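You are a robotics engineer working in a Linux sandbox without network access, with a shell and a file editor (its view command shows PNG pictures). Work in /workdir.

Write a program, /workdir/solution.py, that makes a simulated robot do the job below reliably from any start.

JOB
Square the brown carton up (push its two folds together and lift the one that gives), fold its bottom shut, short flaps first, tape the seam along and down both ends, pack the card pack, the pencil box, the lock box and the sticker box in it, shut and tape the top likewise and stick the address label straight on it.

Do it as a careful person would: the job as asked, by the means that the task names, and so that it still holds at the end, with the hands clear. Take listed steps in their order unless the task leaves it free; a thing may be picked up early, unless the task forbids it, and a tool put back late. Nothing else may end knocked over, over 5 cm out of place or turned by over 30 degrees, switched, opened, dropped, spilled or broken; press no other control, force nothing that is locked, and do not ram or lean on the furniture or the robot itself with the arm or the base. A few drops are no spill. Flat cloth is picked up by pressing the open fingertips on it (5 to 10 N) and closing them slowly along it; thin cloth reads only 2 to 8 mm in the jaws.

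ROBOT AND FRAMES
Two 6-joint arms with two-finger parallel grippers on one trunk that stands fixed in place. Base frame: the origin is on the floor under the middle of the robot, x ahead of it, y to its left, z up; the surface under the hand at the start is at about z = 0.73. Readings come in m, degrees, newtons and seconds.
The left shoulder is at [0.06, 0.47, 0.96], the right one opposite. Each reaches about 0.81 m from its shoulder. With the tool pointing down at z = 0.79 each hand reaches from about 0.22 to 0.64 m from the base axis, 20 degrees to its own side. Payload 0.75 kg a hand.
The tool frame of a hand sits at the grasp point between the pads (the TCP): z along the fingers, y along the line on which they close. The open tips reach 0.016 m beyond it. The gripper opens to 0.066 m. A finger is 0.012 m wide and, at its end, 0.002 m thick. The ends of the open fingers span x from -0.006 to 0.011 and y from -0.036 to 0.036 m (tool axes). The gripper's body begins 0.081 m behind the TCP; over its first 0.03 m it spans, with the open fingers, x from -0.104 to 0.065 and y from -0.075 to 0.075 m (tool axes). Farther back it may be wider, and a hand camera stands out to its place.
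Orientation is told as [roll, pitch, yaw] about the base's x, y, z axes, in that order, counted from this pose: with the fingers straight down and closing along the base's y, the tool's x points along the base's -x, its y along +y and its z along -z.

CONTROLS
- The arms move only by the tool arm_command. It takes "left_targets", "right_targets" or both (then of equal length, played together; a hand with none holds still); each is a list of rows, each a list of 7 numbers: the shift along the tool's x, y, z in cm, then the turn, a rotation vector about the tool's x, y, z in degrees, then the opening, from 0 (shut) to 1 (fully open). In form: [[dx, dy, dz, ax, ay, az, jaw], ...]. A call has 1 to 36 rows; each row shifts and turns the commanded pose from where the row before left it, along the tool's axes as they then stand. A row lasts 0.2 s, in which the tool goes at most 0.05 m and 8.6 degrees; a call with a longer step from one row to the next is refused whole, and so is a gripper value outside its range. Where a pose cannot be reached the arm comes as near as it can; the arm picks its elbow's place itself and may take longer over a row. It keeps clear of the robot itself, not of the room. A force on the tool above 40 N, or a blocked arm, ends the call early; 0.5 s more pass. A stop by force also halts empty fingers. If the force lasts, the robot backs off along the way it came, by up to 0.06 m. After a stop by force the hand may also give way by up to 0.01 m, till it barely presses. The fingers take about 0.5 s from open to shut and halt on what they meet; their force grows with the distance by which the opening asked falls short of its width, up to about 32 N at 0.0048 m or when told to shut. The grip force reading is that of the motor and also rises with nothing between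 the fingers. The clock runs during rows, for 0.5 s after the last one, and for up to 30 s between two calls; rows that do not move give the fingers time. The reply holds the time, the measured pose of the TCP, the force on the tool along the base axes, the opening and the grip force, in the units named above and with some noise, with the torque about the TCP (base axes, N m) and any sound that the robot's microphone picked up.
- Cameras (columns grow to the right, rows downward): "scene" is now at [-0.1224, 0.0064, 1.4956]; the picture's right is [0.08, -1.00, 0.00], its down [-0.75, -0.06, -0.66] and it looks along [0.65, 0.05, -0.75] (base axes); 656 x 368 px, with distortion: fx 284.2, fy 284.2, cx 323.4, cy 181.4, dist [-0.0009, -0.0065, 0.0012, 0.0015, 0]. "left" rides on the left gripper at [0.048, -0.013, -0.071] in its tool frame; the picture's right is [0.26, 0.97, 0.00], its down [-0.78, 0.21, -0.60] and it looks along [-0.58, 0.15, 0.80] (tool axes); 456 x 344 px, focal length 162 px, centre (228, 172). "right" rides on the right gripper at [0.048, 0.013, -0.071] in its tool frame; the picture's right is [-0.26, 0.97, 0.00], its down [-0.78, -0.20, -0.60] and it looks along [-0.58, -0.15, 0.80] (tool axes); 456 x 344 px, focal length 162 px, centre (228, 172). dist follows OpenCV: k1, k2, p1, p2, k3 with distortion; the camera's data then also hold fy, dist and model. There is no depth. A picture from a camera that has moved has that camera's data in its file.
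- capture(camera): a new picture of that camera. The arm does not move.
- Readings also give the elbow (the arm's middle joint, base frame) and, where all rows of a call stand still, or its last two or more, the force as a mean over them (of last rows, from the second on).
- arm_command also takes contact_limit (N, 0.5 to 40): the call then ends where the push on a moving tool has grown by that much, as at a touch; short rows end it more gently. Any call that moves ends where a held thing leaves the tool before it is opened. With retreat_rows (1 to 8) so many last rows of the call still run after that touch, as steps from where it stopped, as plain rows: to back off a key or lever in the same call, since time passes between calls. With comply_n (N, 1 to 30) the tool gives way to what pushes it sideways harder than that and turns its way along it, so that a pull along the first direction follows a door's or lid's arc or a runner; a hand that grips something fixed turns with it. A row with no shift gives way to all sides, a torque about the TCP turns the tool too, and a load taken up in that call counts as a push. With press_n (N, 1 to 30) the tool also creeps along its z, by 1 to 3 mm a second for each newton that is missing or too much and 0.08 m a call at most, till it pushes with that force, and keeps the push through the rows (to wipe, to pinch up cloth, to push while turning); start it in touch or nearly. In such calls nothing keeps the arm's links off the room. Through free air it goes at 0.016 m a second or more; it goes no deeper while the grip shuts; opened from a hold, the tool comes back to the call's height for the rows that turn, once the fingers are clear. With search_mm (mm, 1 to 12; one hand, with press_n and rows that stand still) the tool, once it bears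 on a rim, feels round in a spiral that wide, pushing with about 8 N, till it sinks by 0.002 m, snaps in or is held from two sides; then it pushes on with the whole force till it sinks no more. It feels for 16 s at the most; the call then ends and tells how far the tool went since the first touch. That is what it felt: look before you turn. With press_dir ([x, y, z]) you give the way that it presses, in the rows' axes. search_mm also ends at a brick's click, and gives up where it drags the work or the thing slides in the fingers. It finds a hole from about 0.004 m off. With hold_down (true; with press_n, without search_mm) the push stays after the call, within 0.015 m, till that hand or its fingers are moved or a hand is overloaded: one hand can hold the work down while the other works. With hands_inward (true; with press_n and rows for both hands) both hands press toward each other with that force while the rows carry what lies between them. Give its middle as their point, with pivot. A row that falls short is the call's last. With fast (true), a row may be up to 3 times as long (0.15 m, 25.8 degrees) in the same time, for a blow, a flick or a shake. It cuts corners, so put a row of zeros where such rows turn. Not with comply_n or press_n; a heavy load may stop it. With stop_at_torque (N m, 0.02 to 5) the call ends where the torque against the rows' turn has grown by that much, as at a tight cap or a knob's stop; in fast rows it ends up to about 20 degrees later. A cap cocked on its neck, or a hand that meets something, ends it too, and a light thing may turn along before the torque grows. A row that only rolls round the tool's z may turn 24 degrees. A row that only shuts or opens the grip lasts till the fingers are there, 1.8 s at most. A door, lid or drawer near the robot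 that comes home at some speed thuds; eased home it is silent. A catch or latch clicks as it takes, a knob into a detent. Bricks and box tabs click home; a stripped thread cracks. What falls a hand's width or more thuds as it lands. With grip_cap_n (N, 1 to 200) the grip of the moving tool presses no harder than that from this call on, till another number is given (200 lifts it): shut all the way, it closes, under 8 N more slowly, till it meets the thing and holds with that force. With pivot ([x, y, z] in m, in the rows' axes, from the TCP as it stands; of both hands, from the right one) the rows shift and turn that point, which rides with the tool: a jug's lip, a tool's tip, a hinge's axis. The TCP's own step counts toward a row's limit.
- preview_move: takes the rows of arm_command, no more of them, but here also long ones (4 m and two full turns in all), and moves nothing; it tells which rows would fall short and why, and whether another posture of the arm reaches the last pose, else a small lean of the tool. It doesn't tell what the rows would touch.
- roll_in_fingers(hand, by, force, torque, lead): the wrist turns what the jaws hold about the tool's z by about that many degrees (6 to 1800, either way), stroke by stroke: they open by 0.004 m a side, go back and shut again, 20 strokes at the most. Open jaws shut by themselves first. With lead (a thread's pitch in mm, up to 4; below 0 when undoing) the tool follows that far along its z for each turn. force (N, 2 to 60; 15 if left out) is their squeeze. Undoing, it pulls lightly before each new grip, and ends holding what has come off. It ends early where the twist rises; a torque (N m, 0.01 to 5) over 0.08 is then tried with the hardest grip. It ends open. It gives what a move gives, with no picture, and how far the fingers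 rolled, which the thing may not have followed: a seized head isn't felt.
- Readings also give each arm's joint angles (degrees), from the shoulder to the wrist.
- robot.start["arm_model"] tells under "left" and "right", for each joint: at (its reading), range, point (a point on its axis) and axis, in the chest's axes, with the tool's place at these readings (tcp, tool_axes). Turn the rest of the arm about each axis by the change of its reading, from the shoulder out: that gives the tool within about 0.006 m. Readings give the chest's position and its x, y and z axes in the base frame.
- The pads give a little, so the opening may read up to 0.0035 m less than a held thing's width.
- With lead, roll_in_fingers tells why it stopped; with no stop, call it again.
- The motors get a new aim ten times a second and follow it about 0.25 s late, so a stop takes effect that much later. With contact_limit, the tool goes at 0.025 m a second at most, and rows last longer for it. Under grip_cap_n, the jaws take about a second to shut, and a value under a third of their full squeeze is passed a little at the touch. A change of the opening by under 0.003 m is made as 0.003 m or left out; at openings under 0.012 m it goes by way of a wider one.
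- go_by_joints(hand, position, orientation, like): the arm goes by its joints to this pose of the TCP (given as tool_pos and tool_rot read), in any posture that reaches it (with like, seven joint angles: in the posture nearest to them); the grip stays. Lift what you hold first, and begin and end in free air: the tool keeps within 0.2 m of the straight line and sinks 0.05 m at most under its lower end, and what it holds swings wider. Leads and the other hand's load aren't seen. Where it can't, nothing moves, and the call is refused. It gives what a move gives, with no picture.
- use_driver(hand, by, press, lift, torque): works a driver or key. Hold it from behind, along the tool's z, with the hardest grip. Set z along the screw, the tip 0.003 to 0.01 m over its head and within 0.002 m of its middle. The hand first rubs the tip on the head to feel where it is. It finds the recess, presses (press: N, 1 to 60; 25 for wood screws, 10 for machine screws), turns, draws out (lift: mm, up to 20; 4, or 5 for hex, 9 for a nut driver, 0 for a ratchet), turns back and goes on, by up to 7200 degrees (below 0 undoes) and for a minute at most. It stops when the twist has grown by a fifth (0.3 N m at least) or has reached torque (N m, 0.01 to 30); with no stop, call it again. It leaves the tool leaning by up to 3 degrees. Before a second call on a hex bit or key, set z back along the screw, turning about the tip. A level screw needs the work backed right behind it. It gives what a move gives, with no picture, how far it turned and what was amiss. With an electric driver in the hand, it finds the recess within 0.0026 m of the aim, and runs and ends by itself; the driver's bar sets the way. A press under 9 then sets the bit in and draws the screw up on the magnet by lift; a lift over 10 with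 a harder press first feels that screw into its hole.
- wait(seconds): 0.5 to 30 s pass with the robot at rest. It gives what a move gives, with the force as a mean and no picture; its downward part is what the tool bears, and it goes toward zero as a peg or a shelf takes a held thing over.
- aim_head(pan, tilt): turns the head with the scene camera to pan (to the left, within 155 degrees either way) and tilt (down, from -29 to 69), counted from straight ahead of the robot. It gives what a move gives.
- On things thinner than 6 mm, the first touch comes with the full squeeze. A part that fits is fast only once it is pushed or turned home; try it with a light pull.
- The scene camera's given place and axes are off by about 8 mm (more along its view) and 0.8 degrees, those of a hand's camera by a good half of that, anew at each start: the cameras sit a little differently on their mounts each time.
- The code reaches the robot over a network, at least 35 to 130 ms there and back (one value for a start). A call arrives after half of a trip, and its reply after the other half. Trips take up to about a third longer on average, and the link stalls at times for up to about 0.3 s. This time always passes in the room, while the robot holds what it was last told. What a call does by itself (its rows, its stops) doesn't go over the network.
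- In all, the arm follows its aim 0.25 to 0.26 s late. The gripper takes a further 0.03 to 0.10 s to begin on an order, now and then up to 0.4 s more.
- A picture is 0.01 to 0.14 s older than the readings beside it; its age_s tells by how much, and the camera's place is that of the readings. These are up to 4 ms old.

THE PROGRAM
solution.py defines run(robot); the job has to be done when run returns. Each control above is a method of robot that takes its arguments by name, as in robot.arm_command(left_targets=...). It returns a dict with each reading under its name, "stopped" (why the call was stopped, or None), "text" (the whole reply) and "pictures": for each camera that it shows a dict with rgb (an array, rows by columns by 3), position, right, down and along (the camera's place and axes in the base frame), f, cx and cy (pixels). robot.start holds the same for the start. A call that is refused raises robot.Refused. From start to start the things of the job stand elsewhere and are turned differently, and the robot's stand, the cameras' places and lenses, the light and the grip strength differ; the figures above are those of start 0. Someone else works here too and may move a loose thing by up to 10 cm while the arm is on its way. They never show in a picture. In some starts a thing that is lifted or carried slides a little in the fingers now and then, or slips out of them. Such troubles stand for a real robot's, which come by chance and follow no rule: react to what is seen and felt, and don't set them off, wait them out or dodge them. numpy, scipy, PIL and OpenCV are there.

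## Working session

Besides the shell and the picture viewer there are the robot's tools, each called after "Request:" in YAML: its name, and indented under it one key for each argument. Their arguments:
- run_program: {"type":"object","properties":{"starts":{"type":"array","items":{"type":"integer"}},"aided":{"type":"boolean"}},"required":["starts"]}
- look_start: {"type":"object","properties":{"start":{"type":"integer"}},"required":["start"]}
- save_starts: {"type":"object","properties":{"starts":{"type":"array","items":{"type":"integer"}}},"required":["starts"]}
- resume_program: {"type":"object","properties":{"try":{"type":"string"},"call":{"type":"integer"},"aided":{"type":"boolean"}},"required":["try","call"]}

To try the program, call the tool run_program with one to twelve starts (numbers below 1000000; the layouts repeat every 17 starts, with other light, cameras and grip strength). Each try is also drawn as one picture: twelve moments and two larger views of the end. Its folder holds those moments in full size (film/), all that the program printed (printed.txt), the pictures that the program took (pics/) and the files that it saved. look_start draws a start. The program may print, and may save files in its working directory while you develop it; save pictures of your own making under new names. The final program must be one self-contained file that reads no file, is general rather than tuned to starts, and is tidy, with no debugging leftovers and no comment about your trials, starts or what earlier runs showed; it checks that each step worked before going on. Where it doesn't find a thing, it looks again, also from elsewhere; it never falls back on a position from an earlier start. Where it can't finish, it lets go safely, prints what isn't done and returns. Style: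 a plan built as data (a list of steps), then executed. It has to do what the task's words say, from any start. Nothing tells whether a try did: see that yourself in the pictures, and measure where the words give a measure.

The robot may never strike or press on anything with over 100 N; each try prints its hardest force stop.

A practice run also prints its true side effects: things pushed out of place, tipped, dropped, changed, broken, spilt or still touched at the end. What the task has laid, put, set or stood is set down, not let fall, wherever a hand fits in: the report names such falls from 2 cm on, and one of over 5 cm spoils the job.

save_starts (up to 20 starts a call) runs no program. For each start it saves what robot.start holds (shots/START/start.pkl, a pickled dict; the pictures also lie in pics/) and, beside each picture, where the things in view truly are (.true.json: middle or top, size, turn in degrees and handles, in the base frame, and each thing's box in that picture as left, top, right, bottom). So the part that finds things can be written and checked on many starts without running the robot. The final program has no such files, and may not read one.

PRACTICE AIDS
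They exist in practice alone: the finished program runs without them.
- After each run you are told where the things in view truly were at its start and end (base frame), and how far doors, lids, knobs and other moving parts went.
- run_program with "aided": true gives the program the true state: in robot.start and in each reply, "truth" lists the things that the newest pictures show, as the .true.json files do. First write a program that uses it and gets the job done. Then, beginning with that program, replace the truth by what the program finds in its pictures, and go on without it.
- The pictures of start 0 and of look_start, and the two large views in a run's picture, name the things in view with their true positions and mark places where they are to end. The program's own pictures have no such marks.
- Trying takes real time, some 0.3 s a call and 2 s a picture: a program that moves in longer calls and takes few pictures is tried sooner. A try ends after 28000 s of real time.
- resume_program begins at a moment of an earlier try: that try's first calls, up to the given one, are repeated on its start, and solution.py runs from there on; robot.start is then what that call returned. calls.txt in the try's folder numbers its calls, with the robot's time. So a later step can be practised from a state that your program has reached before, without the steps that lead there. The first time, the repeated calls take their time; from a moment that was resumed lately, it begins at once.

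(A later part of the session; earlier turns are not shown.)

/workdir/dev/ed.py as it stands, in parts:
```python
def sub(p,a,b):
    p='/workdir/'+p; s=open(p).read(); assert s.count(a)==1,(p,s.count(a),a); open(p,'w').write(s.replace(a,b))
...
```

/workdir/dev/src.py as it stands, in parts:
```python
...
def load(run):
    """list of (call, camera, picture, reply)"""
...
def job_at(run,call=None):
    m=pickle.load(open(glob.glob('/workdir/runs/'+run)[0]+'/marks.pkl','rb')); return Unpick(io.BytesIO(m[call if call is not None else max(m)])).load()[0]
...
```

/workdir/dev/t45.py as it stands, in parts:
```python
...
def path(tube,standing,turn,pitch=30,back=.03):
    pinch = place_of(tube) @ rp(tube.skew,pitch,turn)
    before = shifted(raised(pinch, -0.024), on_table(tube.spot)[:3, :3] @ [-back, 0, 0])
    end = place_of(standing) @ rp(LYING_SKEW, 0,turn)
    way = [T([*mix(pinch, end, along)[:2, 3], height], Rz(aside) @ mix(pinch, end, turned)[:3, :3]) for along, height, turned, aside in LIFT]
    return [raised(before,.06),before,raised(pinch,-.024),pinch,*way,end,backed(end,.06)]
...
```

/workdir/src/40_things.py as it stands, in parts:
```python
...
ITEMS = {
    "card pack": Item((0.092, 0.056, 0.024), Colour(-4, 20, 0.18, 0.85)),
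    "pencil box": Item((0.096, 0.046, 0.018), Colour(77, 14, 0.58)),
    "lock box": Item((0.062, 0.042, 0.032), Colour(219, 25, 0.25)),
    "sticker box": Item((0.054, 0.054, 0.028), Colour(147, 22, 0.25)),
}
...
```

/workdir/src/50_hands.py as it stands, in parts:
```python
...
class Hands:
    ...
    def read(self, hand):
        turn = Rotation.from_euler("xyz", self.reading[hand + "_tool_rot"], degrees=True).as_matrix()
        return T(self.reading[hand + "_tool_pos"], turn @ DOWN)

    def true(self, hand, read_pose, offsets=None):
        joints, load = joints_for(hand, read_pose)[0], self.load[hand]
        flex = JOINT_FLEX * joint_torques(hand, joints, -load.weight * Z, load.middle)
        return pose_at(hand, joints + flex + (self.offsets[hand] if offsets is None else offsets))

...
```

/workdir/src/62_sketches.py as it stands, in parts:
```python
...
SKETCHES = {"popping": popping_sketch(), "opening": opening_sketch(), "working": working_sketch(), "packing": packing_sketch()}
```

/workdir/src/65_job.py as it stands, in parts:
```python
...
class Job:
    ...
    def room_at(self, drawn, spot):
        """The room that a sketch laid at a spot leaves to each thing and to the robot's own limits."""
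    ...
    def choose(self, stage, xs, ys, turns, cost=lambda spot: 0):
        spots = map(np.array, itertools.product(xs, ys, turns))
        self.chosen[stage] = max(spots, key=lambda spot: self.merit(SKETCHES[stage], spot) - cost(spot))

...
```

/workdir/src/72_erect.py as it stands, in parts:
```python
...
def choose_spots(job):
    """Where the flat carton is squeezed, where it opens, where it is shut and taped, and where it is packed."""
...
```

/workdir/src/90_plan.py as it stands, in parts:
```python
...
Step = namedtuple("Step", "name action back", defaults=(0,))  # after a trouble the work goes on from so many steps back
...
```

```bash
cd /workdir && grep -n "def choose_spots" -A60 src/65_job.py && grep -n "def slide_flat" -A60 src/72_erect.py && cat src/90_plan.py
```

```text
(no output)
```

```bash
cd /workdir && grep -n "choose_spots\|slide_flat" src/*.py; cat src/72_erect.py | head -150; cat src/90_plan.py
```

```text
src/72_erect.py:7:def choose_spots(job):
src/72_erect.py:17:def slide_flat(job):
src/90_plan.py:6:    Step("choose where to work", choose_spots),
src/90_plan.py:8:    Step("bring the flat carton into reach", slide_flat),
# ---------------------------------------------------------------- opening the carton and standing it up

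FOLD_GAP = 0.012
LIFT = ((0.05, 0.97, 0.13, -10), (0.12, 1.01, 0.45, -14), (0.3, 1.045, 0.8, -7), (0.75, 1.02, 1.0, 0), (1, 0.985, 1.03, 0))


def choose_spots(job):
    """Where the flat carton is squeezed, where it opens, where it is shut and taped, and where it is packed."""
    flat = job.spots["flat"]
    job.choose("opening", np.arange(0.39, 0.47, 0.02), np.arange(-0.24, -0.07, 0.02), (-10, 0, 10), lambda spot: 0.01 * spot[1])
    job.choose("working", np.arange(0.37, 0.44, 0.01), np.arange(-0.13, -0.04, 0.015), (45, 50, 55, 60))
    job.choose("packing", np.arange(0.34, 0.43, 0.01), np.arange(-0.04, 0.05, 0.01), (-31, -24, -17))
    job.choose("popping", flat[0] + np.arange(-7, 5) * 0.015, flat[1] + np.arange(-5, 9) * 0.015, (flat[2], -20, 0),
               lambda spot: 0.03 * np.linalg.norm((spot - flat)[:2]) + 0.008 * (spot[2] != flat[2]))


def slide_flat(job):
    """Draws the flat carton under the fingertips to where both hands can get at its folds."""
    hands = job.hands
    if job.carton:
        if find([hands.view(name) for name in ("scene", *SIDE)], "flat", job.carton.spot) is None:
            return
        job.carton = None
        del hands.room["carton"]
    least = lambda spot: min(value for name, value in job.room_at(SKETCHES["popping"], spot).items() if name not in ITEMS)
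    for _ in range(5):
        flat, goal = job.look_for("flat", *SIDE), job.chosen["popping"]
        if least(flat) > min(0.008, least(goal) - 0.004):
            job.chosen["popping"] = flat
            return
        turning = abs(goal[2] - flat[2]) > 6
        way = [mix(on_table(flat), on_table(goal if turning else [*goal[:2], flat[2]]), share) for share in np.linspace(0, 1, 7)]
        push = lambda grip, k: 3 * unit((way[-1] @ grip - way[0] @ grip)[:3, 3]) * (k > 0) - 8 * Z
        aims = lambda hand, grip: [pressing(hand, place @ grip, push(grip, k)) for k, place in enumerate(way)]
        grips = {}
        for hand in SIDE if turning else ["right"]:
            ys = {"left": (0.06, 0.02, 0.085), "right": (-0.17, -0.2) if turning else (-0.09, -0.13, -0.17)}[hand]
            options = [tip([x, y, 0.011], Rz(turn) @ DOWN) for y in ys for x in (0, -0.08, 0.08) for turn in END[hand] * np.arange(0, -181, -45)
                       if y < 0.07 or abs(turn) == 90]
            room = lambda grip: hands.clearance(hand, [raised(way[0] @ grip, 0.035), *(raised(aim, 0.03) for aim in aims(hand, grip))], 1, ["flat"])
            reach = lambda grip: 0.008 + 0.004 * min(hands.spare(hand, aim) for aim in aims(hand, grip))
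            grips[hand] = max(options, key=lambda grip: min(0.03, room(grip), reach(grip)))
        hands.travel({hand: raised(way[0] @ grip, 0.035) for hand, grip in grips.items()}, {hand: 1 for hand in grips})
        hands.move({hand: aims(hand, grip) for hand, grip in grips.items()}, step=0.01, turn=3, jolts=1)
        hands.move({hand: raised(way[-1] @ grip, 0.05) for hand, grip in grips.items()}, step=0.02)
        job.note("flat", spot_of(way[-1]))
        hands.rest()
    raise Trouble("the flat carton would not slide into reach")


def squeezing(flat, angle, roll, leans, force):
    """The aims for a squeeze. The left arm is wound up by 14 N at most; beyond that the right one pushes it back.

    Until the carton gives, the left fingertips stay down on the table, whatever the force.
    """
    (left, left_push), (right, right_push) = opening(flat, angle, roll, leans, force).values()
    aim = pressing("left", left, left_push * min(1, 14 / max(force, 1)), TIP_CORNER)
    give = (aim - pressing("left", left, left_push, TIP_CORNER))[:3, 3] @ flat[:3, 1] * flat[:3, 1]
    lift = max(0, app(aim - left, TIP_CORNER)[2]) * (angle <= 35)
    return {"left": raised(aim, -lift), "right": pressing("right", shifted(right, give), right_push, TIP_CORNER)}


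def square_up(job):
    """Pushes the folds together, lifts the right one, and bends the creases on past square so that they stay open."""
    hands, end = job.hands, on_table(job.chosen["opening"])
    spot, gape = (job.carton.spot, job.carton.skew + 90) if job.carton else (job.spots["flat"], 0)
    if gape > 50:
        return
    flat, levels = on_table(spot) @ T(-FOLD_GAP * Y), {hand: 0.0 for hand in SIDE}
    posture = lambda angle, force: np.array([angle, 0, *FOLD_LEANS.values(), force])
    folds = opening(on_table(spot), gape, 0, FOLD_LEANS.values(), 0)
    beside = lambda z: {hand: shifted(pose, flat[:3, :3] @ [0, END[hand] * FOLD_GAP, z]) for hand, (pose, _) in folds.items()}
    span = lambda: np.linalg.norm(np.subtract(*(app(hands.at(hand), TIP_CORNER) for hand in SIDE)))

    def squeeze(start, stage, count):
        stages = [start + (stage - start) * share for share in shares(count)]
        places = [mix(flat, end, np.interp(angle, (35, 70), (0, 1)) if start[0] < 70 else 1) for angle, *_ in stages]
        aims = [squeezing(place, angle, roll, leans, force) for place, (angle, roll, *leans, force) in zip(places, stages)]
        hands.move({hand: [raised(aim[hand], levels[hand]) for aim in aims] for hand in SIDE}, step=0.008, turn=4, jolts=1)
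        return stage

    def feel_table():
        for z in np.arange(0.003, -0.008, -0.002):
            hands.move({"left": beside(-0.005)["left"], "right": beside(z)["right"]}, step=0.004, jolts=1)
            levels.update({hand: hands.tips(hand)[2] - app(pose, 0.016 * Z)[2] - 0.0005 for hand, pose in beside(0).items()})
            if levels["right"] > z + 0.0015:
                break
        if max(levels.values()) > 0.007:
            raise Trouble("a finger has come down on the carton")

    def close_in():
        """Just over the table, the left hand pushes the carton up against the right one."""
        hands.move({hand: raised(pose, levels[hand] + 0.001 * (hand == "left")) for hand, pose in beside(0).items()})
        aim = shifted(squeezing(flat, gape, 0, FOLD_LEANS.values(), 8)["left"], -0.004 * flat[:3, 1])
        hands.move({"left": raised(aim, app(hands.aim["left"] - aim, TIP_CORNER)[2])}, step=0.008, turn=4, jolts=1)
        return posture(gape, 8)

    def pop(stage):
        stage = squeeze(stage, posture(5, 12), 3)
        shut = span()
        for push in (posture(16, 17), np.r_[OPENING[0, :4], 18], np.r_[OPENING[0, :4], 22]):
            stage = squeeze(stage, push, 4)
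            if span() < 0.325:
                raise Trouble("the fingers have slipped off the folds")
            if span() < shut - 0.007 and stage[0] > 30:
                return stage
        squeeze(stage, posture(3, 3), 6)
        raise Trouble("the carton would not give")

    hands.travel(beside(0.04), {hand: 0.7 for hand in SIDE})
    if not gape and spot_fit([hands.view("scene")], "flat", spot, (0.003, 0.003, 1)).score < 0.45:
        raise Trouble("the carton is not where it was")
    job.note("flat", None)
    job.note_carton(Carton(spot, gape - 88, OPEN, ON_FLAPS, True))
    job.maybe = [job.carton._replace(skew=skew) for skew in (-75, -60, -45, -25)]
    hands.move(beside(0.008), step=0.012)
    hands.settle(*SIDE)
    if not gape:
        feel_table()
    stage = close_in() if gape else pop(close_in())
    for next_stage in OPENING[int(gape > 35):]:
        stage = squeeze(stage, next_stage, 1 + int(abs(next_stage[0] - stage[0]) / 6))
    resting = opening(end, 62, 0, (50, 0), 0)
    hands.move({"left": [shifted(resting["left"][0], end[:3, :3] @ [0, 0.015, 0.004])], "right": resting["right"][0]}, step=0.01)
    hands.move({"left": raised(hands.aim["left"], 0.05), "right": shifted(resting["right"][0], [0, -0.03, 0.04])}, step=0.02)
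    job.note_carton(spot=job.chosen["opening"], skew=LYING_SKEW)
    hands.rest()
    if not job.see_carton(*SIDE, skew=8) or job.carton.skew < -40:
        raise Trouble("the carton has not stayed open")


def hoisting(tube, standing, aslant):
    """The right hand's way: in under the lying carton's upper flap, up with it, down on the other flaps, and away."""
    pinch, end = place_of(tube) @ roof_pinch(tube.skew, 30, aslant), place_of(standing) @ roof_pinch(LYING_SKEW, 0, aslant)
    before = shifted(raised(pinch, -0.024), on_table(tube.spot)[:3, :3] @ [-0.03, 0, 0])
    lift = [T([*mix(pinch, end, along)[:2, 3], height], Rz(aside) @ mix(pinch, end, turned)[:3, :3]) for along, height, turned, aside in LIFT]
    return [raised(before, 0.06), before, pinch, *lift, end, backed(end, 0.06)]


def stand_up(job):
    """Lifts the open carton by its upper bottom flap, which swings it upright, and stands it on its top flaps."""
    hands, tube = job.hands, job.carton
    if not tube.lying:
        return
    standing = Carton(spot_of(on_table(job.chosen["working"]) @ STANDING), LYING_SKEW, OPEN, ON_FLAPS)
    job.maybe = [tube, standing]
    spare = lambda way: min(6, *(hands.spare("right", mix(a, b, share)) for a, b in zip(way, way[1:]) for share in np.linspace(0, 1, 6)))
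    above, before, pinch, *lift, end, away = max((hoisting(tube, standing, aslant) for aslant in (25, 15, 5, -5)), key=spare)
    hands.travel({"right": above}, {"right": 1})
    job.confirm_carton()
# ---------------------------------------------------------------- the plan

Step = namedtuple("Step", "name action back", defaults=(0,))  # after a trouble the work goes on from so many steps back
PLAN = [
    Step("look over the table", survey),
    Step("choose where to work", choose_spots),
    Step("make room", make_room),
    Step("bring the flat carton into reach", slide_flat),
    Step("square the carton up", square_up, 1),
    Step("stand it bottom up", stand_up),
    Step("fold the bottom's short flaps", fold_short_flaps),
    Step("fold the bottom's long flaps", fold_long_flaps, 1),
    Step("take the tape gun", take_gun),
    Step("tape the bottom", tape),
    Step("put the gun back", put_gun_back),
    Step("check the bottom's strip", check_tape, 3),
    Step("keep the room free", make_room),
    Step("turn the carton over", turn_over),
    Step("spread its long flaps", spread_flaps),
    *(Step("pack the " + name, partial(pack, name=name)) for name in ITEMS),
    Step("fold the top's short flaps", fold_short_flaps),
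    Step("fold the top's long flaps", fold_long_flaps, 1),
    Step("take the tape gun again", take_gun),
    Step("tape the top", tape),
    Step("put the gun away", put_gun_back),
    Step("check the top's strip", check_tape, 3),
    Step("take the label", take_label),
    Step("stick the label on", stick_label, 1),
    Step("rub the label down", rub_label),
]
TRIES = 5


def come_clear(job):
    """A box in a hand goes back to its place. The empty hands draw back, but for a left hand that keeps the flaps shut or has the label."""
    hands = job.hands
    if job.carried and hands.load[job.carried[0]].weight:
        with suppress(Trouble, hands.robot.Refused):
            put_down(job, *job.carried)
    engaged = {"left": job.held_shut or job.label_yaw is not None, "right": False}
    free = [hand for hand in SIDE if not hands.load[hand].weight and not engaged[hand]]
    busy = [hand for hand in free if apart(hands.at(hand), pose_at(hand, REST[hand]))[0] > 0.03]
    if busy:
        with suppress(Trouble, hands.robot.Refused):
            hands.move({hand: hands.at(hand) for hand in busy}, {hand: max(hands.jaw[hand], 0.4) for hand in busy}, hold=2)
            steep = {hand: abs(hands.at(hand)[2, 2]) for hand in busy}
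            hands.move({hand: hands.hovering(hand, backed(hands.at(hand), 0.04 * steep[hand]), 0.07 - 0.05 * steep[hand]) for hand in busy}, step=0.012)
    for hand in busy:
        with suppress(Trouble, hands.robot.Refused):
            hands.rest(hand)


def recover(job):
    come_clear(job)
    if job.carton and not job.held_shut:
        with suppress(Trouble):
            job.find_carton(*job.maybe)


def carry_out(job, at=0):
    """Works through the plan; gives the steps that are not done."""
    troubles = [0] * len(PLAN)
    while at < len(PLAN):
        try:
            PLAN[at].action(job)
            at += 1
        except Exception as trouble:
            print(f"Trouble in the step '{PLAN[at].name}': {trouble}")
            troubles[at] += 1
            if troubles[at] == TRIES:
                break
            recover(job)
            at -= PLAN[at].back
    return PLAN[at:]


def let_go(job):
    """Leaves the table with empty hands."""
    if job.gun_home is not None and job.hands.load["right"].weight == GUN_WEIGHT:
        with suppress(Trouble, job.hands.robot.Refused):
            put_gun_back(job)
    job.held_shut = False
    come_clear(job)


def run(robot):
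    job = Job(robot)
    undone = carry_out(job)
    let_go(job)
    print("Not done: " + "; ".join(step.name for step in undone) if undone else "The job is done.")
```

```bash
cd /workdir && cat > /tmp/e.py <<'EOF'
exec(open('/workdir/dev/ed.py').read())
sub('src/72_erect.py', 'FOLD_GAP = 0.012\n', 'FOLD_GAP = 0.012\nLEAST_SQUEEZE_TURN = -13  # the fingertips keep their hold on the folds of a carton that is turned no farther to the right\n')
sub('src/72_erect.py', '''    job.choose("popping", flat[0] + np.arange(-7, 5) * 0.015, flat[1] + np.arange(-5, 9) * 0.015, (flat[2], -20, 0),
''', '''    turns = [turn for turn in (flat[2], -6, 0) if turn > LEAST_SQUEEZE_TURN]
    job.choose("popping", flat[0] + np.arange(-7, 5) * 0.015, flat[1] + np.arange(-5, 9) * 0.015, turns,
''')
sub('src/72_erect.py', '''        if least(flat) > min(0.008, least(goal) - 0.004):
''', '''        if least(flat) > min(0.008, least(goal) - 0.004) and flat[2] > LEAST_SQUEEZE_TURN - 1:
''')
sub('src/90_plan.py', 'Step("stand it bottom up", stand_up),', 'Step("stand it bottom up", stand_up, 2),')
EOF
python3 /tmp/e.py; cat dev/ed.py; cat dev/t28.py; grep -n "def see_carton" -A32 src/65_job.py; grep -n "def choose" -A22 src/65_job.py; sed -n 150,175p src/72_erect.py
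```

```text
def sub(p,a,b):
    p='/workdir/'+p; s=open(p).read(); assert s.count(a)==1,(p,s.count(a),a); open(p,'w').write(s.replace(a,b))
def between(p,a,b,new):
    p='/workdir/'+p; s=open(p).read(); i=s.index(a); j=s.index(b,i) if b else len(s); open(p,'w').write(s[:i]+new+s[j:])
import sys,re,time; sys.path.insert(0,'/workdir/dev')
from src import *
run='115_start55'; job=job_at(run); L=load(run); txt=open('/workdir/runs/'+run+'/log.txt').read()
V=views_of(run,job); 
print({n:find(V[:1],n) for n in THINGS})
calls=[int(m[1]) for m in re.finditer(r'#(\d+) \d+s take:travel l',txt)]
v=[v for v in V if v.name=='left' and calls[-1]<v.call<calls[-1]+4 or v.name=='left' and calls[-2]<v.call<calls[-2]+4][-1]
job.hands.view=lambda n:v; print(job.spots['lock box']); t=time.time(); print(job.sight('left','lock box'),ITEMS['lock box'],job.spots['lock box'],time.time()-t)
print([t for t in v.reply['truth'] if 'lock' in t['name']]); print(packing_grip(job,'lock box',job.spots['lock box']))
class Stop(Exception): pass
def stop(*a,**k): raise Stop()
def fake_play(self,paths,jaws=None,**o):
    for h,p in paths.items(): self.orders(h,p); self.aim[h]=p[-1]
    self.jaw.update({h:np.atleast_1d(j)[-1] for h,j in (jaws or {}).items()}); return True
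Hands.play=fake_play; Hands.at=lambda s,h:s.aim[h]; Hands.settle=lambda *a,**k:None; Hands.anchor=lambda *a:None; Hands.gap=lambda s,h:.031
job.look_for=lambda n,*f:job.spots[n]
print(take(job,'lock box',lambda:('left',packing_grip(job,'lock box',job.spots['lock box'])))[0])
run='115_start52'; job=job_at(run,249); V=views_of(run,job,(252,)); job.hands.view=lambda n:V[0]; Hands.gap=lambda s,h:.022
take_gun(job); print(job.gun_home); put_gun_back(job); print(job.spots['gun'])
run='115_start57'; job=job_at(run,518); print(best_yaw(job,on_table(job.spots['feeder'])@T([-LABEL_AHEAD,0,LABEL_HEIGHT])))
67:    def see_carton(self, *cameras, **doubts):
68-        return self.fit_carton([self.hands.view(name) for name in ("scene", *cameras)], **doubts)
69-
70-    def fit_carton(self, views, **doubts):
71-        """Makes the carton's last state more exact; False if it isn't there."""
72-        score, carton = carton_fit(views, self.carton, **doubts)
73-        if score > 0.4:
74-            self.note_carton(carton)
75-        return score > 0.4
76-
77-    def confirm_carton(self):
78-        """For the moment before a touch: the carton may have been moved while the hands were on their way."""
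79-        if carton_fit([self.hands.view("scene")], self.carton, 0.004, 2, 4)[0] < 0.4:
80-            raise Trouble("the carton is not where it was")
81-
82-    def find_carton(self, *states):
83-        """Looks for the carton all round where it was, in its last state or one of these."""
84-        views = [self.hands.view(name) for name in ("scene", *SIDE)]
85-        steps = np.arange(-5, 6) * 0.035
86-        guesses = [state._replace(spot=np.add(state.spot, move)) for state in (self.carton, *states)
87-                   for move in itertools.product(steps, steps, range(-60, 61, 20))]
88-        far = lambda carton: np.linalg.norm((carton.spot - self.carton.spot) / (1, 1, 500))
89-        guesses.sort(key=lambda carton: 0.4 * far(carton) - views[0].share(views[0].smooth, panels_of(carton)))
90-        fittest = lambda fits: max(fits, key=lambda fit: fit[0])
91-        fits = [carton_fit(views[:1], carton, 0.016, 5, 12) for carton in (self.carton, *states, *guesses[:50])]
92-        best = fittest(carton_fit(views, carton, 0.006, 4, 8) for _, carton in sorted(fits, key=lambda fit: -fit[0])[:6])
93-        for state, move in itertools.product((self.carton, *states), ((0, 0), (0.04, 0), (-0.04, 0), (0, 0.04), (0, -0.04))):
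94-            best = fittest([best, carton_fit(views, state._replace(spot=best[1].spot + [*move, 0]), 0.016, 5, 12)])
95-        for flap, angle in itertools.product((0, 2, 1, 3), (-25, 0, 25, 50, 70)):
96-            score, bent = carton_fit(views, best[1]._replace(flaps=np.where(np.arange(4) == flap, angle, best[1].flaps)), 0.004, 2, 8)
97-            best = (score, bent) if score > best[0] + 0.03 else best
98-        if best[0] < 0.45:
99-            raise Trouble("the carton is nowhere to be seen")
122:    def choose(self, stage, xs, ys, turns, cost=lambda spot: 0):
123-        spots = map(np.array, itertools.product(xs, ys, turns))
124-        self.chosen[stage] = max(spots, key=lambda spot: self.merit(SKETCHES[stage], spot) - cost(spot))
125-
126-    def reserved(self):
127-        """Points that the coming stages will take up, down at the small boxes' height."""
128-        coming = self.chosen if not self.carton or self.carton.lying else ("working", "packing")
129-        places = [(on_table(self.chosen[stage]), SKETCHES[stage]) for stage in coming]
130-        if "flat" in self.spots:
131-            places.append((mix(on_table(self.spots["flat"]), on_table(self.chosen["popping"]), 0.5), sketch([], [box_points(FLAT_MIDDLE, FLAT_SIZE)], None)))
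132-        return np.vstack([app(place, drawn.points[drawn.points[:, 2] < 0.055]) for place, drawn in places])
133-
134-
135-def survey(job):
136-    """Finds all things, and tunes the arms and cameras to them."""
137-    hands = job.hands
138-    hands.call("aim_head", pan=-6, tilt=50)
139-    hands.rest()
140-    views = [hands.view("scene")]
141-    for stations in zip(*SURVEY.values()):
142-        hands.travel({hand: pose_at(hand, joints) for hand, joints in zip(SIDE, stations)})
143-        views += [hands.view(hand) for hand in SIDE]
144-    spots = {name: spot for name in THINGS for spot in [find(views[:1], name)] if spot is not None}
    above, before, pinch, *lift, end, away = max((hoisting(tube, standing, aslant) for aslant in (25, 15, 5, -5)), key=spare)
    hands.travel({"right": above}, {"right": 1})
    job.confirm_carton()
    hands.move({"right": [before, raised(pinch, -0.024)]}, step=0.012)
    hands.play({"right": [raised(pinch, z) for z in (-0.02, -0.016, -0.01, -0.005, 0, 0)]}, {"right": 0}, grip_cap_n=200)
    if not 0.001 < hands.gap("right") < 0.008:
        raise Trouble("the carton's flap is not between the fingers")
    hands.move({"right": lift}, step=0.015, turn=5)
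    hands.move({"right": pressing("right", end, -3 * Z)}, step=0.005)
    hands.grip({"right": 0.6})
    hands.move({"right": away}, step=0.02)
    job.note_carton(standing)
    hands.rest("right")
    if not job.see_carton(*SIDE, shift=0.015, skew=10):
        raise Trouble("the carton does not stand upright")
    job.maybe = []
```

```bash
cd /workdir && ls shots | head -40 | tr '\n' ' '; python3 - <<'EOF'
import json,glob,os
for s in range(17):
    fs=glob.glob(f'/workdir/shots/{s}/**/*scene*.true.json',recursive=True)
    if not fs: print(s,'none'); continue
    d=json.load(open(fs[0]))
    things = d if isinstance(d,list) else d.get('things',d)
    for t in things:
        if 'carton' in str(t.get('name','')): print(s,{k:t[k] for k in t if k in('name','middle','top','turn','turn_deg','yaw')})
EOF
```

```text
0 1 10 11 12 13 14 15 16 2 3 4 5 6 7 8 9 0 {'name': 'brown carton inside', 'top': [0.407, 0.0, 0.808], 'yaw': -134.0}
0 {'name': 'brown carton front bottom flap'}
0 {'name': 'brown carton left bottom flap'}
0 {'name': 'brown carton back bottom flap'}
0 {'name': 'brown carton left wall'}
0 {'name': 'brown carton back wall'}
0 {'name': 'brown carton left top flap'}
0 {'name': 'brown carton front top flap'}
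0 {'name': 'brown carton back top flap'}
0 {'name': 'carton leaflet', 'yaw': -93.0}
1 {'name': 'brown carton inside', 'top': [0.45, -0.191, 0.808], 'yaw': -76.0}
1 {'name': 'brown carton left bottom flap'}
1 {'name': 'brown carton front bottom flap'}
1 {'name': 'brown carton left wall'}
1 {'name': 'brown carton back bottom flap'}
1 {'name': 'brown carton back wall'}
1 {'name': 'brown carton left top flap'}
1 {'name': 'brown carton front top flap'}
1 {'name': 'brown carton back top flap'}
2 {'name': 'brown carton', 'yaw': -84.0}
2 {'name': 'brown carton inside', 'top': [0.292, -0.221, 0.808], 'yaw': -84.0}
2 {'name': 'brown carton left wall'}
2 {'name': 'brown carton left top flap'}
2 {'name': 'brown carton front top flap'}
2 {'name': 'brown carton left bottom flap'}
2 {'name': 'brown carton front bottom flap'}
2 {'name': 'brown carton back wall'}
2 {'name': 'brown carton back top flap'}
2 {'name': 'brown carton back bottom flap'}
3 {'name': 'brown carton inside', 'top': [0.321, -0.129, 0.808], 'yaw': -107.0}
3 {'name': 'brown carton back wall'}
3 {'name': 'brown carton back top flap'}
3 {'name': 'brown carton left wall'}
3 {'name': 'brown carton front top flap'}
3 {'name': 'brown carton left top flap'}
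3 {'name': 'brown carton back bottom flap'}
3 {'name': 'brown carton front bottom flap'}
3 {'name': 'brown carton left bottom flap'}
3 {'name': 'carton leaflet', 'yaw': -94.0}
4 {'name': 'brown carton inside', 'top': [0.347, -0.125, 0.808], 'yaw': -90.0}
4 {'name': 'brown carton left bottom flap'}
4 {'name': 'brown carton left wall'}
4 {'name': 'brown carton front bottom flap'}
4 {'name': 'brown carton left top flap'}
4 {'name': 'brown carton front top flap'}
4 {'name': 'brown carton back bottom flap'}
4 {'name': 'brown carton back wall'}
4 {'name': 'brown carton back top flap'}
5 {'name': 'brown carton', 'yaw': -90.0}
5 {'name': 'brown carton inside', 'top': [0.397, -0.175, 0.808], 'yaw': -90.0}
5 {'name': 'brown carton back bottom flap'}
5 {'name': 'brown carton back wall'}
5 {'name': 'brown carton front bottom flap'}
5 {'name': 'brown carton left bottom flap'}
5 {'name': 'brown carton left wall'}
5 {'name': 'brown carton back top flap'}
5 {'name': 'brown carton front top flap'}
5 {'name': 'brown carton left top flap'}
6 {'name': 'brown carton inside', 'top': [0.474, -0.18, 0.808], 'yaw': -103.0}
6 {'name': 'brown carton left bottom flap'}
6 {'name': 'brown carton front bottom flap'}
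6 {'name': 'brown carton back bottom flap'}
6 {'name': 'brown carton left wall'}
6 {'name': 'brown carton back wall'}
6 {'name': 'brown carton left top flap'}
6 {'name': 'brown carton front top flap'}
6 {'name': 'brown carton back top flap'}
6 {'name': 'carton leaflet', 'yaw': -97.0}
7 {'name': 'brown carton', 'yaw': -90.0}
7 {'name': 'brown carton inside', 'top': [0.397, -0.225, 0.808], 'yaw': -90.0}
7 {'name': 'brown carton back wall'}
7 {'name': 'brown carton back bottom flap'}
7 {'name': 'brown carton back top flap'}
7 {'name': 'brown carton front bottom flap'}
7 {'name': 'brown carton left wall'}
7 {'name': 'brown carton left bottom flap'}
7 {'name': 'brown carton front top flap'}
7 {'name': 'brown carton left top flap'}
8 {'name': 'brown carton', 'yaw': -90.0}
8 {'name': 'brown carton inside', 'top': [0.447, -0.125, 0.808], 'yaw': -90.0}
8 {'name': 'brown carton left bottom flap'}
8 {'name': 'brown carton front bottom flap'}
8 {'name': 'brown carton back bottom flap'}
8 {'name': 'brown carton left wall'}
8 {'name': 'brown carton back wall'}
8 {'name': 'brown carton left top flap'}
8 {'name': 'brown carton front top flap'}
8 {'name': 'brown carton back top flap'}
9 {'name': 'brown carton', 'yaw': -111.0}
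9 {'name': 'brown carton inside', 'top': [0.373, -0.123, 0.808], 'yaw': -111.0}
9 {'name': 'brown carton left bottom flap'}
9 {'name': 'brown carton front bottom flap'}
9 {'name': 'brown carton left wall'}
9 {'name': 'brown carton back bottom flap'}
9 {'name': 'brown carton left top flap'}
9 {'name': 'brown carton back wall'}
9 {'name': 'brown carton front top flap'}
9 {'name': 'brown carton back top flap'}
10 {'name': 'brown carton', 'yaw': -70.0}
10 {'name': 'brown carton inside', 'top': [0.278, -0.132, 0.808], 'yaw': -70.0}
10 {'name': 'brown carton left top flap'}
10 {'name': 'brown carton front top flap'}
10 {'name': 'brown carton left wall'}
10 {'name': 'brown carton back top flap'}
10 {'name': 'brown carton back wall'}
10 {'name': 'brown carton left bottom flap'}
10 {'name': 'brown carton front bottom flap'}
10 {'name': 'brown carton back bottom flap'}
11 {'name': 'brown carton', 'yaw': -88.0}
11 {'name': 'brown carton inside', 'top': [0.286, -0.066, 0.808], 'yaw': -88.0}
11 {'name': 'brown carton left wall'}
11 {'name': 'brown carton left top flap'}
11 {'name': 'brown carton front top flap'}
11 {'name': 'brown carton left bottom flap'}
11 {'name': 'brown carton front bottom flap'}
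11 {'name': 'brown carton back wall'}
11 {'name': 'brown carton back top flap'}
11 {'name': 'brown carton back bottom flap'}
12 {'name': 'brown carton inside', 'top': [0.347, -0.075, 0.808], 'yaw': -90.0}
12 {'name': 'brown carton left bottom flap'}
12 {'name': 'brown carton front bottom flap'}
12 {'name': 'brown carton left wall'}
12 {'name': 'brown carton back bottom flap'}
12 {'name': 'brown carton back wall'}
12 {'name': 'brown carton left top flap'}
12 {'name': 'brown carton front top flap'}
12 {'name': 'brown carton back top flap'}
13 {'name': 'brown carton', 'yaw': -77.0}
13 {'name': 'brown carton inside', 'top': [0.306, -0.185, 0.808], 'yaw': -77.0}
13 {'name': 'brown carton back top flap'}
13 {'name': 'brown carton back wall'}
13 {'name': 'brown carton back bottom flap'}
13 {'name': 'brown carton front top flap'}
13 {'name': 'brown carton left top flap'}
13 {'name': 'brown carton left wall'}
13 {'name': 'brown carton front bottom flap'}
14 {'name': 'brown carton inside', 'top': [0.447, -0.075, 0.808], 'yaw': -90.0}
14 {'name': 'brown carton front bottom flap'}
14 {'name': 'brown carton left bottom flap'}
14 {'name': 'brown carton back bottom flap'}
14 {'name': 'brown carton left wall'}
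14 {'name': 'brown carton back wall'}
14 {'name': 'brown carton left top flap'}
14 {'name': 'brown carton front top flap'}
14 {'name': 'brown carton back top flap'}
15 {'name': 'brown carton inside', 'top': [0.404, -0.254, 0.808], 'yaw': -99.0}
15 {'name': 'brown carton back bottom flap'}
15 {'name': 'brown carton front bottom flap'}
15 {'name': 'brown carton back wall'}
15 {'name': 'brown carton left bottom flap'}
15 {'name': 'brown carton left wall'}
15 {'name': 'brown carton back top flap'}
15 {'name': 'brown carton front top flap'}
15 {'name': 'brown carton left top flap'}
16 {'name': 'brown carton', 'yaw': -102.0}
16 {'name': 'brown carton inside', 'top': [0.376, -0.096, 0.808], 'yaw': -102.0}
16 {'name': 'brown carton left wall'}
16 {'name': 'brown carton left bottom flap'}
16 {'name': 'brown carton front bottom flap'}
16 {'name': 'brown carton left top flap'}
16 {'name': 'brown carton front top flap'}
16 {'name': 'brown carton back wall'}
16 {'name': 'brown carton back bottom flap'}
16 {'name': 'brown carton back top flap'}
```

```bash
cd /workdir && cat > /tmp/e.py <<'EOF'
exec(open('/workdir/dev/ed.py').read())
sub('src/72_erect.py', 'LEAST_SQUEEZE_TURN = -13 ', 'LEAST_SQUEEZE_TURN = -14 ')
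sub('src/72_erect.py', '''        if least(flat) > min(0.008, least(goal) - 0.004) and flat[2] > LEAST_SQUEEZE_TURN - 1:
''', '''        askew = flat[2] < LEAST_SQUEEZE_TURN - 1.5
        if least(flat) > min(0.008, least(goal) - 0.004) and not askew:
''')
sub('src/72_erect.py', 'turning = abs(goal[2] - flat[2]) > 6', 'turning = askew or abs(goal[2] - flat[2]) > 6')
EOF
python3 /tmp/e.py; python3 dev/t28.py 2>&1 | tail -12 | cut -c1-200; for r in runs/149_start153 runs/149_start145 runs/149_start156 runs/149_start142; do echo $r; grep -n -i "popping\|chosen" $r/log.txt 2>/dev/null| head -4 | cut -c1-260; done; cat dev/src.py | head -60
```

```text
[{'name': 'lock box', 'centre': [0.394, 0.221, 0.751], 'size': [0.062, 0.042, 0.032], 'yaw': 25.0, 'tilt': 90, 'foot_top_z': [0.73, 0.772]}]
[[-0.995  0.    -0.105  0.014]
 [ 0.     1.     0.     0.   ]
 [ 0.105  0.    -0.995  0.022]
 [ 0.     0.     0.     1.   ]]
left
[[ 0.994  0.111  0.     0.481]
 [-0.111  0.994  0.    -0.617]
 [ 0.     0.     1.     0.723]
 [ 0.     0.     0.     1.   ]]
[ 0.481 -0.617 -6.346]
-80
runs/149_start153
10:   chosen {'opening': [0.45, -0.16, 0.0], 'working': [0.37, -0.085, 55.0], 'packing': [0.35, -0.04, -31.0], 'popping': [0.33, -0.056, 0.0]}
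runs/149_start145
10:   chosen {'opening': [0.43, -0.12, 10.0], 'working': [0.38, -0.1, 50.0], 'packing': [0.36, -0.03, -31.0], 'popping': [0.351, -0.092, 0.0]}
runs/149_start156
10:   chosen {'opening': [0.41, -0.1, 10.0], 'working': [0.37, -0.115, 45.0], 'packing': [0.37, -0.03, -31.0], 'popping': [0.376, -0.14, -17.542]}
runs/149_start142
import glob as _g
for _f in sorted(_g.glob('/workdir/src/*.py')): exec(compile(open(_f).read(),_f,'exec'))
import pickle,json,glob,os,sys,time
np.set_printoptions(precision=3,suppress=True,linewidth=190)
def read(r,h): return T(r[h+'_tool_pos'],Rotation.from_euler('xyz',r[h+'_tool_rot'],degrees=True).as_matrix()@DOWN)
from PIL import Image
def load(run):
    """list of (call, camera, picture, reply)"""
    d=glob.glob('/workdir/runs/'+run)[0]; out=[]; last={}; J={}
    for f in sorted(glob.glob(d+'/pics/*.json')): J[f]=json.load(open(f))
    used=set()
    for i,(n,k,r) in enumerate(x for x in pickle.load(open(d+"/log.pkl","rb")) if x[0]!='joints'):
        last=r={**last,**r}
        for c,p in r['pictures'].items():
            f=[x for x,j in J.items() if x not in used and x.endswith(c+'.json') and np.allclose(j['position'],p['position'],atol=1e-4) and abs(j.get('age_s',0)-p.get('age_s',0))<1e-4]
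            if f: used.add(f[0]); out.append((i,c,dict(p,rgb=np.array(Image.open(f[0].replace('.json','.png')).convert('RGB'))),r))
    return out
def draw(view,shape,place=None,s=2,crop=None,mask=False):
    im=view.rgb.copy()
    if mask: im[view.free<.5]=(im[view.free<.5]*.5+[0,0,90]).astype(np.uint8)
    im=cv2.resize(im,None,fx=s,fy=s,interpolation=cv2.INTER_CUBIC); P=Pieces(view,shape,place)
    if len(P.edge):
        P.nearest_edges()
        for e,f,t,h in zip(P.ends,P.found,P.trust,P.hidden[:,4]):
            a,b=((e+.5)*s-.5)*16; a,b=a*.75+b*.25,a*.25+b*.75
            cv2.line(im,tuple(a.astype(int)),tuple(b.astype(int)),(0,120,255) if h else (0,255,0) if t>.4 and abs(f)<1.5 else (255,0,0),1,cv2.LINE_AA,4)
    if crop: im=im[int(crop[1]*s):int(crop[3]*s),int(crop[0]*s):int(crop[2]*s)]
    return im
def sheet(ims,cols,name='a'):
    h=max(i.shape[0] for i in ims); w=max(i.shape[1] for i in ims); ims=[np.pad(i,((0,h-i.shape[0]),(0,w-i.shape[1]),(0,0))) for i in ims]; ims+=[ims[0]*0]*(-len(ims)%cols)
    Image.fromarray(np.vstack([np.hstack(ims[i:i+cols]) for i in range(0,len(ims),cols)])).save(f'/workdir/v/{name}.png')
SURVEYS={int(d.split('start')[1])%17:os.path.basename(d) for d in sorted(glob.glob('/workdir/runs/071_*'))+sorted(glob.glob('/workdir/runs/07[23]_*'))}
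def truth_of(L):
    tr={}
    for i,c,p,r in L:
        for t in r.get('truth',[]): tr[t['name']]=t
    return tr
def true_spots(tr):
    o={n:np.array([*tr[n]['centre'][:2],tr[n]['yaw']]) for n in ITEMS}
    c=tr['brown carton inside']; o['flat']=np.array([*(np.array(c['top'])+Rz(c['yaw']+90)@[.04,0,0])[:2],c['yaw']+90])
    o['gun']=np.array([*tr['red tape gun']['centre'][:2],tr['red tape gun']['yaw']]); t=tr['label feeder']; o['feeder']=np.array([*t['centre'][:2],t['yaw']+90]); return o
def miss(n,a,b):
    d=np.array(a)-b; d[2]=wrap(d[2],90 if n=='sticker box' else 180 if n in ITEMS else 360); return d*[1000,1000,1]
import io
class Unpick(pickle.Unpickler):
    def persistent_load(s,n): return globals()[n]
def job_at(run,call=None):
    m=pickle.load(open(glob.glob('/workdir/runs/'+run)[0]+'/marks.pkl','rb')); return Unpick(io.BytesIO(m[call if call is not None else max(m)])).load()[0]
def views_of(run,job,calls=None):
    out=[]
    for i,c,p,r in load(run):
        if calls is None or i in calls:
            v=View(p,job.hands.camera(c,camera_place(p))); v.name,v.told,v.call,v.reply=c,camera_place(p),i,r; out.append(v)
    return out
```

```bash
cd /workdir && cat > dev/t40.py <<'EOF'
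import sys; sys.path.insert(0,'/workdir/dev')
from src import *
seen={}
for d in sorted(glob.glob('/workdir/runs/1[34]*_start*'),reverse=True):
    n=int(d.split('start')[1].split('_')[0])%17
    if n in seen or not os.path.exists(d+'/marks.pkl'): continue
    m=pickle.load(open(d+'/marks.pkl','rb'))
    for c in sorted(m)[:4]:
        try: job=job_at(os.path.basename(d),c)
        except Exception as e: continue
        if 'flat' in job.spots and 'popping' in job.chosen:
            if job.spots['flat'][2]>-9: seen[n]=1; break
            old=job.chosen['popping'].copy(); choose_spots(job)
            least = lambda spot: min((round(value,3),name) for name, value in job.room_at(SKETCHES["popping"], spot).items() if name not in ITEMS)
            print(n,os.path.basename(d),job.spots['flat'],old,least(old),job.chosen['popping'],least(job.chosen['popping'])); seen[n]=1; break
print(sorted(seen))
EOF
timeout 400 python3 dev/t40.py
```

```text
3 149_start156 [  0.361  -0.14  -17.542] [  0.376  -0.14  -17.542] (np.float64(0.017), 'reach') [ 0.361 -0.14  -6.   ] (np.float64(0.038), 'reach')
0 149_start153 [  0.435  -0.026 -43.859] [ 0.33  -0.056  0.   ] (np.float64(0.022), 'gun') [ 0.33  -0.056 -6.   ] (np.float64(0.023), 'feeder')
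16 149_start152 [  0.426  -0.103 -12.193] [  0.426  -0.103 -12.193] (np.float64(0.019), 'feeder') [  0.426  -0.103 -12.193] (np.float64(0.019), 'feeder')
9 149_start145 [  0.411  -0.137 -21.077] [ 0.351 -0.092  0.   ] (np.float64(0.027), 'gun') [ 0.366 -0.122 -6.   ] (np.float64(0.021), 'gun')
6 144_start108 [  0.513  -0.184 -13.46 ] [  0.468  -0.064 -13.46 ] (np.float64(0.019), 'feeder') [  0.468  -0.064 -13.46 ] (np.float64(0.019), 'feeder')
[0, 1, 2, 3, 4, 5, 6, 7, 8, 9, 10, 11, 12, 13, 14, 15, 16]
```

```bash
cd /workdir && sed -i 's/for turn in (flat\[2\], -6, 0) if/for turn in (flat[2], 0) if/' src/72_erect.py && timeout 400 python3 dev/t40.py
```

```text
3 149_start156 [  0.361  -0.14  -17.542] [  0.376  -0.14  -17.542] (np.float64(0.017), 'reach') [ 0.361 -0.14   0.   ] (np.float64(0.043), 'gun')
0 149_start153 [  0.435  -0.026 -43.859] [ 0.33  -0.056  0.   ] (np.float64(0.022), 'gun') [ 0.33  -0.056  0.   ] (np.float64(0.022), 'gun')
16 149_start152 [  0.426  -0.103 -12.193] [  0.426  -0.103 -12.193] (np.float64(0.019), 'feeder') [  0.426  -0.103 -12.193] (np.float64(0.019), 'feeder')
9 149_start145 [  0.411  -0.137 -21.077] [ 0.351 -0.092  0.   ] (np.float64(0.027), 'gun') [ 0.351 -0.092  0.   ] (np.float64(0.027), 'gun')
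6 144_start108 [  0.513  -0.184 -13.46 ] [  0.468  -0.064 -13.46 ] (np.float64(0.019), 'feeder') [  0.468  -0.064 -13.46 ] (np.float64(0.019), 'feeder')
[0, 1, 2, 3, 4, 5, 6, 7, 8, 9, 10, 11, 12, 13, 14, 15, 16]
```

```bash
cd /workdir && sed -i 's/    turns = \[turn for turn in (flat\[2\], 0) if turn > LEAST_SQUEEZE_TURN\]/    turns = (flat[2], 0) if flat[2] > LEAST_SQUEEZE_TURN else (0,)/' src/72_erect.py && sed -n 1,36p src/72_erect.py && cat src/*.py > solution.py && python3 -m pyflakes solution.py; python3 -c "import solution; print('ok', len(solution.PLAN))"; wc solution.py; grep -n "push_again" -B2 -A10 src/50_hands.py | head -70; cp solution.py dev/cand_150.py
```

```text
# ---------------------------------------------------------------- opening the carton and standing it up

FOLD_GAP = 0.012
LEAST_SQUEEZE_TURN = -14  # the fingertips keep their hold on the folds of a carton that is turned no farther to the right
LIFT = ((0.05, 0.97, 0.13, -10), (0.12, 1.01, 0.45, -14), (0.3, 1.045, 0.8, -7), (0.75, 1.02, 1.0, 0), (1, 0.985, 1.03, 0))


def choose_spots(job):
    """Where the flat carton is squeezed, where it opens, where it is shut and taped, and where it is packed."""
    flat = job.spots["flat"]
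    job.choose("opening", np.arange(0.39, 0.47, 0.02), np.arange(-0.24, -0.07, 0.02), (-10, 0, 10), lambda spot: 0.01 * spot[1])
    job.choose("working", np.arange(0.37, 0.44, 0.01), np.arange(-0.13, -0.04, 0.015), (45, 50, 55, 60))
    job.choose("packing", np.arange(0.34, 0.43, 0.01), np.arange(-0.04, 0.05, 0.01), (-31, -24, -17))
    turns = (flat[2], 0) if flat[2] > LEAST_SQUEEZE_TURN else (0,)
    job.choose("popping", flat[0] + np.arange(-7, 5) * 0.015, flat[1] + np.arange(-5, 9) * 0.015, turns,
               lambda spot: 0.03 * np.linalg.norm((spot - flat)[:2]) + 0.008 * (spot[2] != flat[2]))


def slide_flat(job):
    """Draws the flat carton under the fingertips to where both hands can get at its folds."""
    hands = job.hands
    if job.carton:
        if find([hands.view(name) for name in ("scene", *SIDE)], "flat", job.carton.spot) is None:
            return
        job.carton = None
        del hands.room["carton"]
    least = lambda spot: min(value for name, value in job.room_at(SKETCHES["popping"], spot).items() if name not in ITEMS)
    for _ in range(5):
        flat, goal = job.look_for("flat", *SIDE), job.chosen["popping"]
        askew = flat[2] < LEAST_SQUEEZE_TURN - 1.5
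        if least(flat) > min(0.008, least(goal) - 0.004) and not askew:
            job.chosen["popping"] = flat
            return
        turning = askew or abs(goal[2] - flat[2]) > 6
        way = [mix(on_table(flat), on_table(goal if turning else [*goal[:2], flat[2]]), share) for share in np.linspace(0, 1, 7)]
        push = lambda grip, k: 3 * unit((way[-1] @ grip - way[0] @ grip)[:3, 3]) * (k > 0) - 8 * Z
ok 28
  2589  16590 134489 solution.py
125-        self.adrift.add(hand)
126-
127:    def push_again(self, hand, overloaded):
128-        """A stop also ends the push of the hand that stood still."""
129-        aim = self.aim[hand]
130-        if apart(self.at(hand), aim)[0] > 0.012:
131-            self.halted(hand)
132-            if not overloaded:
133-                self.move({hand: aim}, step=0.01)
134-
135-    def orders(self, hand, poses):
136-        """The poses to command so that the hand truly follows these."""
137-        before, heading, load, out = joints_for(hand, self.aim[hand])[0], self.heading[hand], self.load[hand], []
--
176-                self.halted(hand)
177-            for hand in set(SIDE) - set(paths) if reply["stopped"] else ():
178:                self.push_again(hand, overloaded=hand in reply["stopped"].split(":")[0])
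179-            if short:
180-                raise Trouble(f"the {short[0]} arm fell short of its aim")
181-            jolts -= bool(reply["stopped"]) and "held thing left" not in reply["stopped"]
182-            if jolts < 0:
183-                return False
184-            for hand in paths:
185-                if reply["stopped"] and hand in reply["stopped"].split(":")[0] and self.load[hand].weight:
186-                    self.load[hand] = NO_LOAD
187-                    raise Slipped(f"what the {hand} hand carried has slipped out of its fingers")
188-            if reply["stopped"]:
python3.13: No module named pyflakes
```

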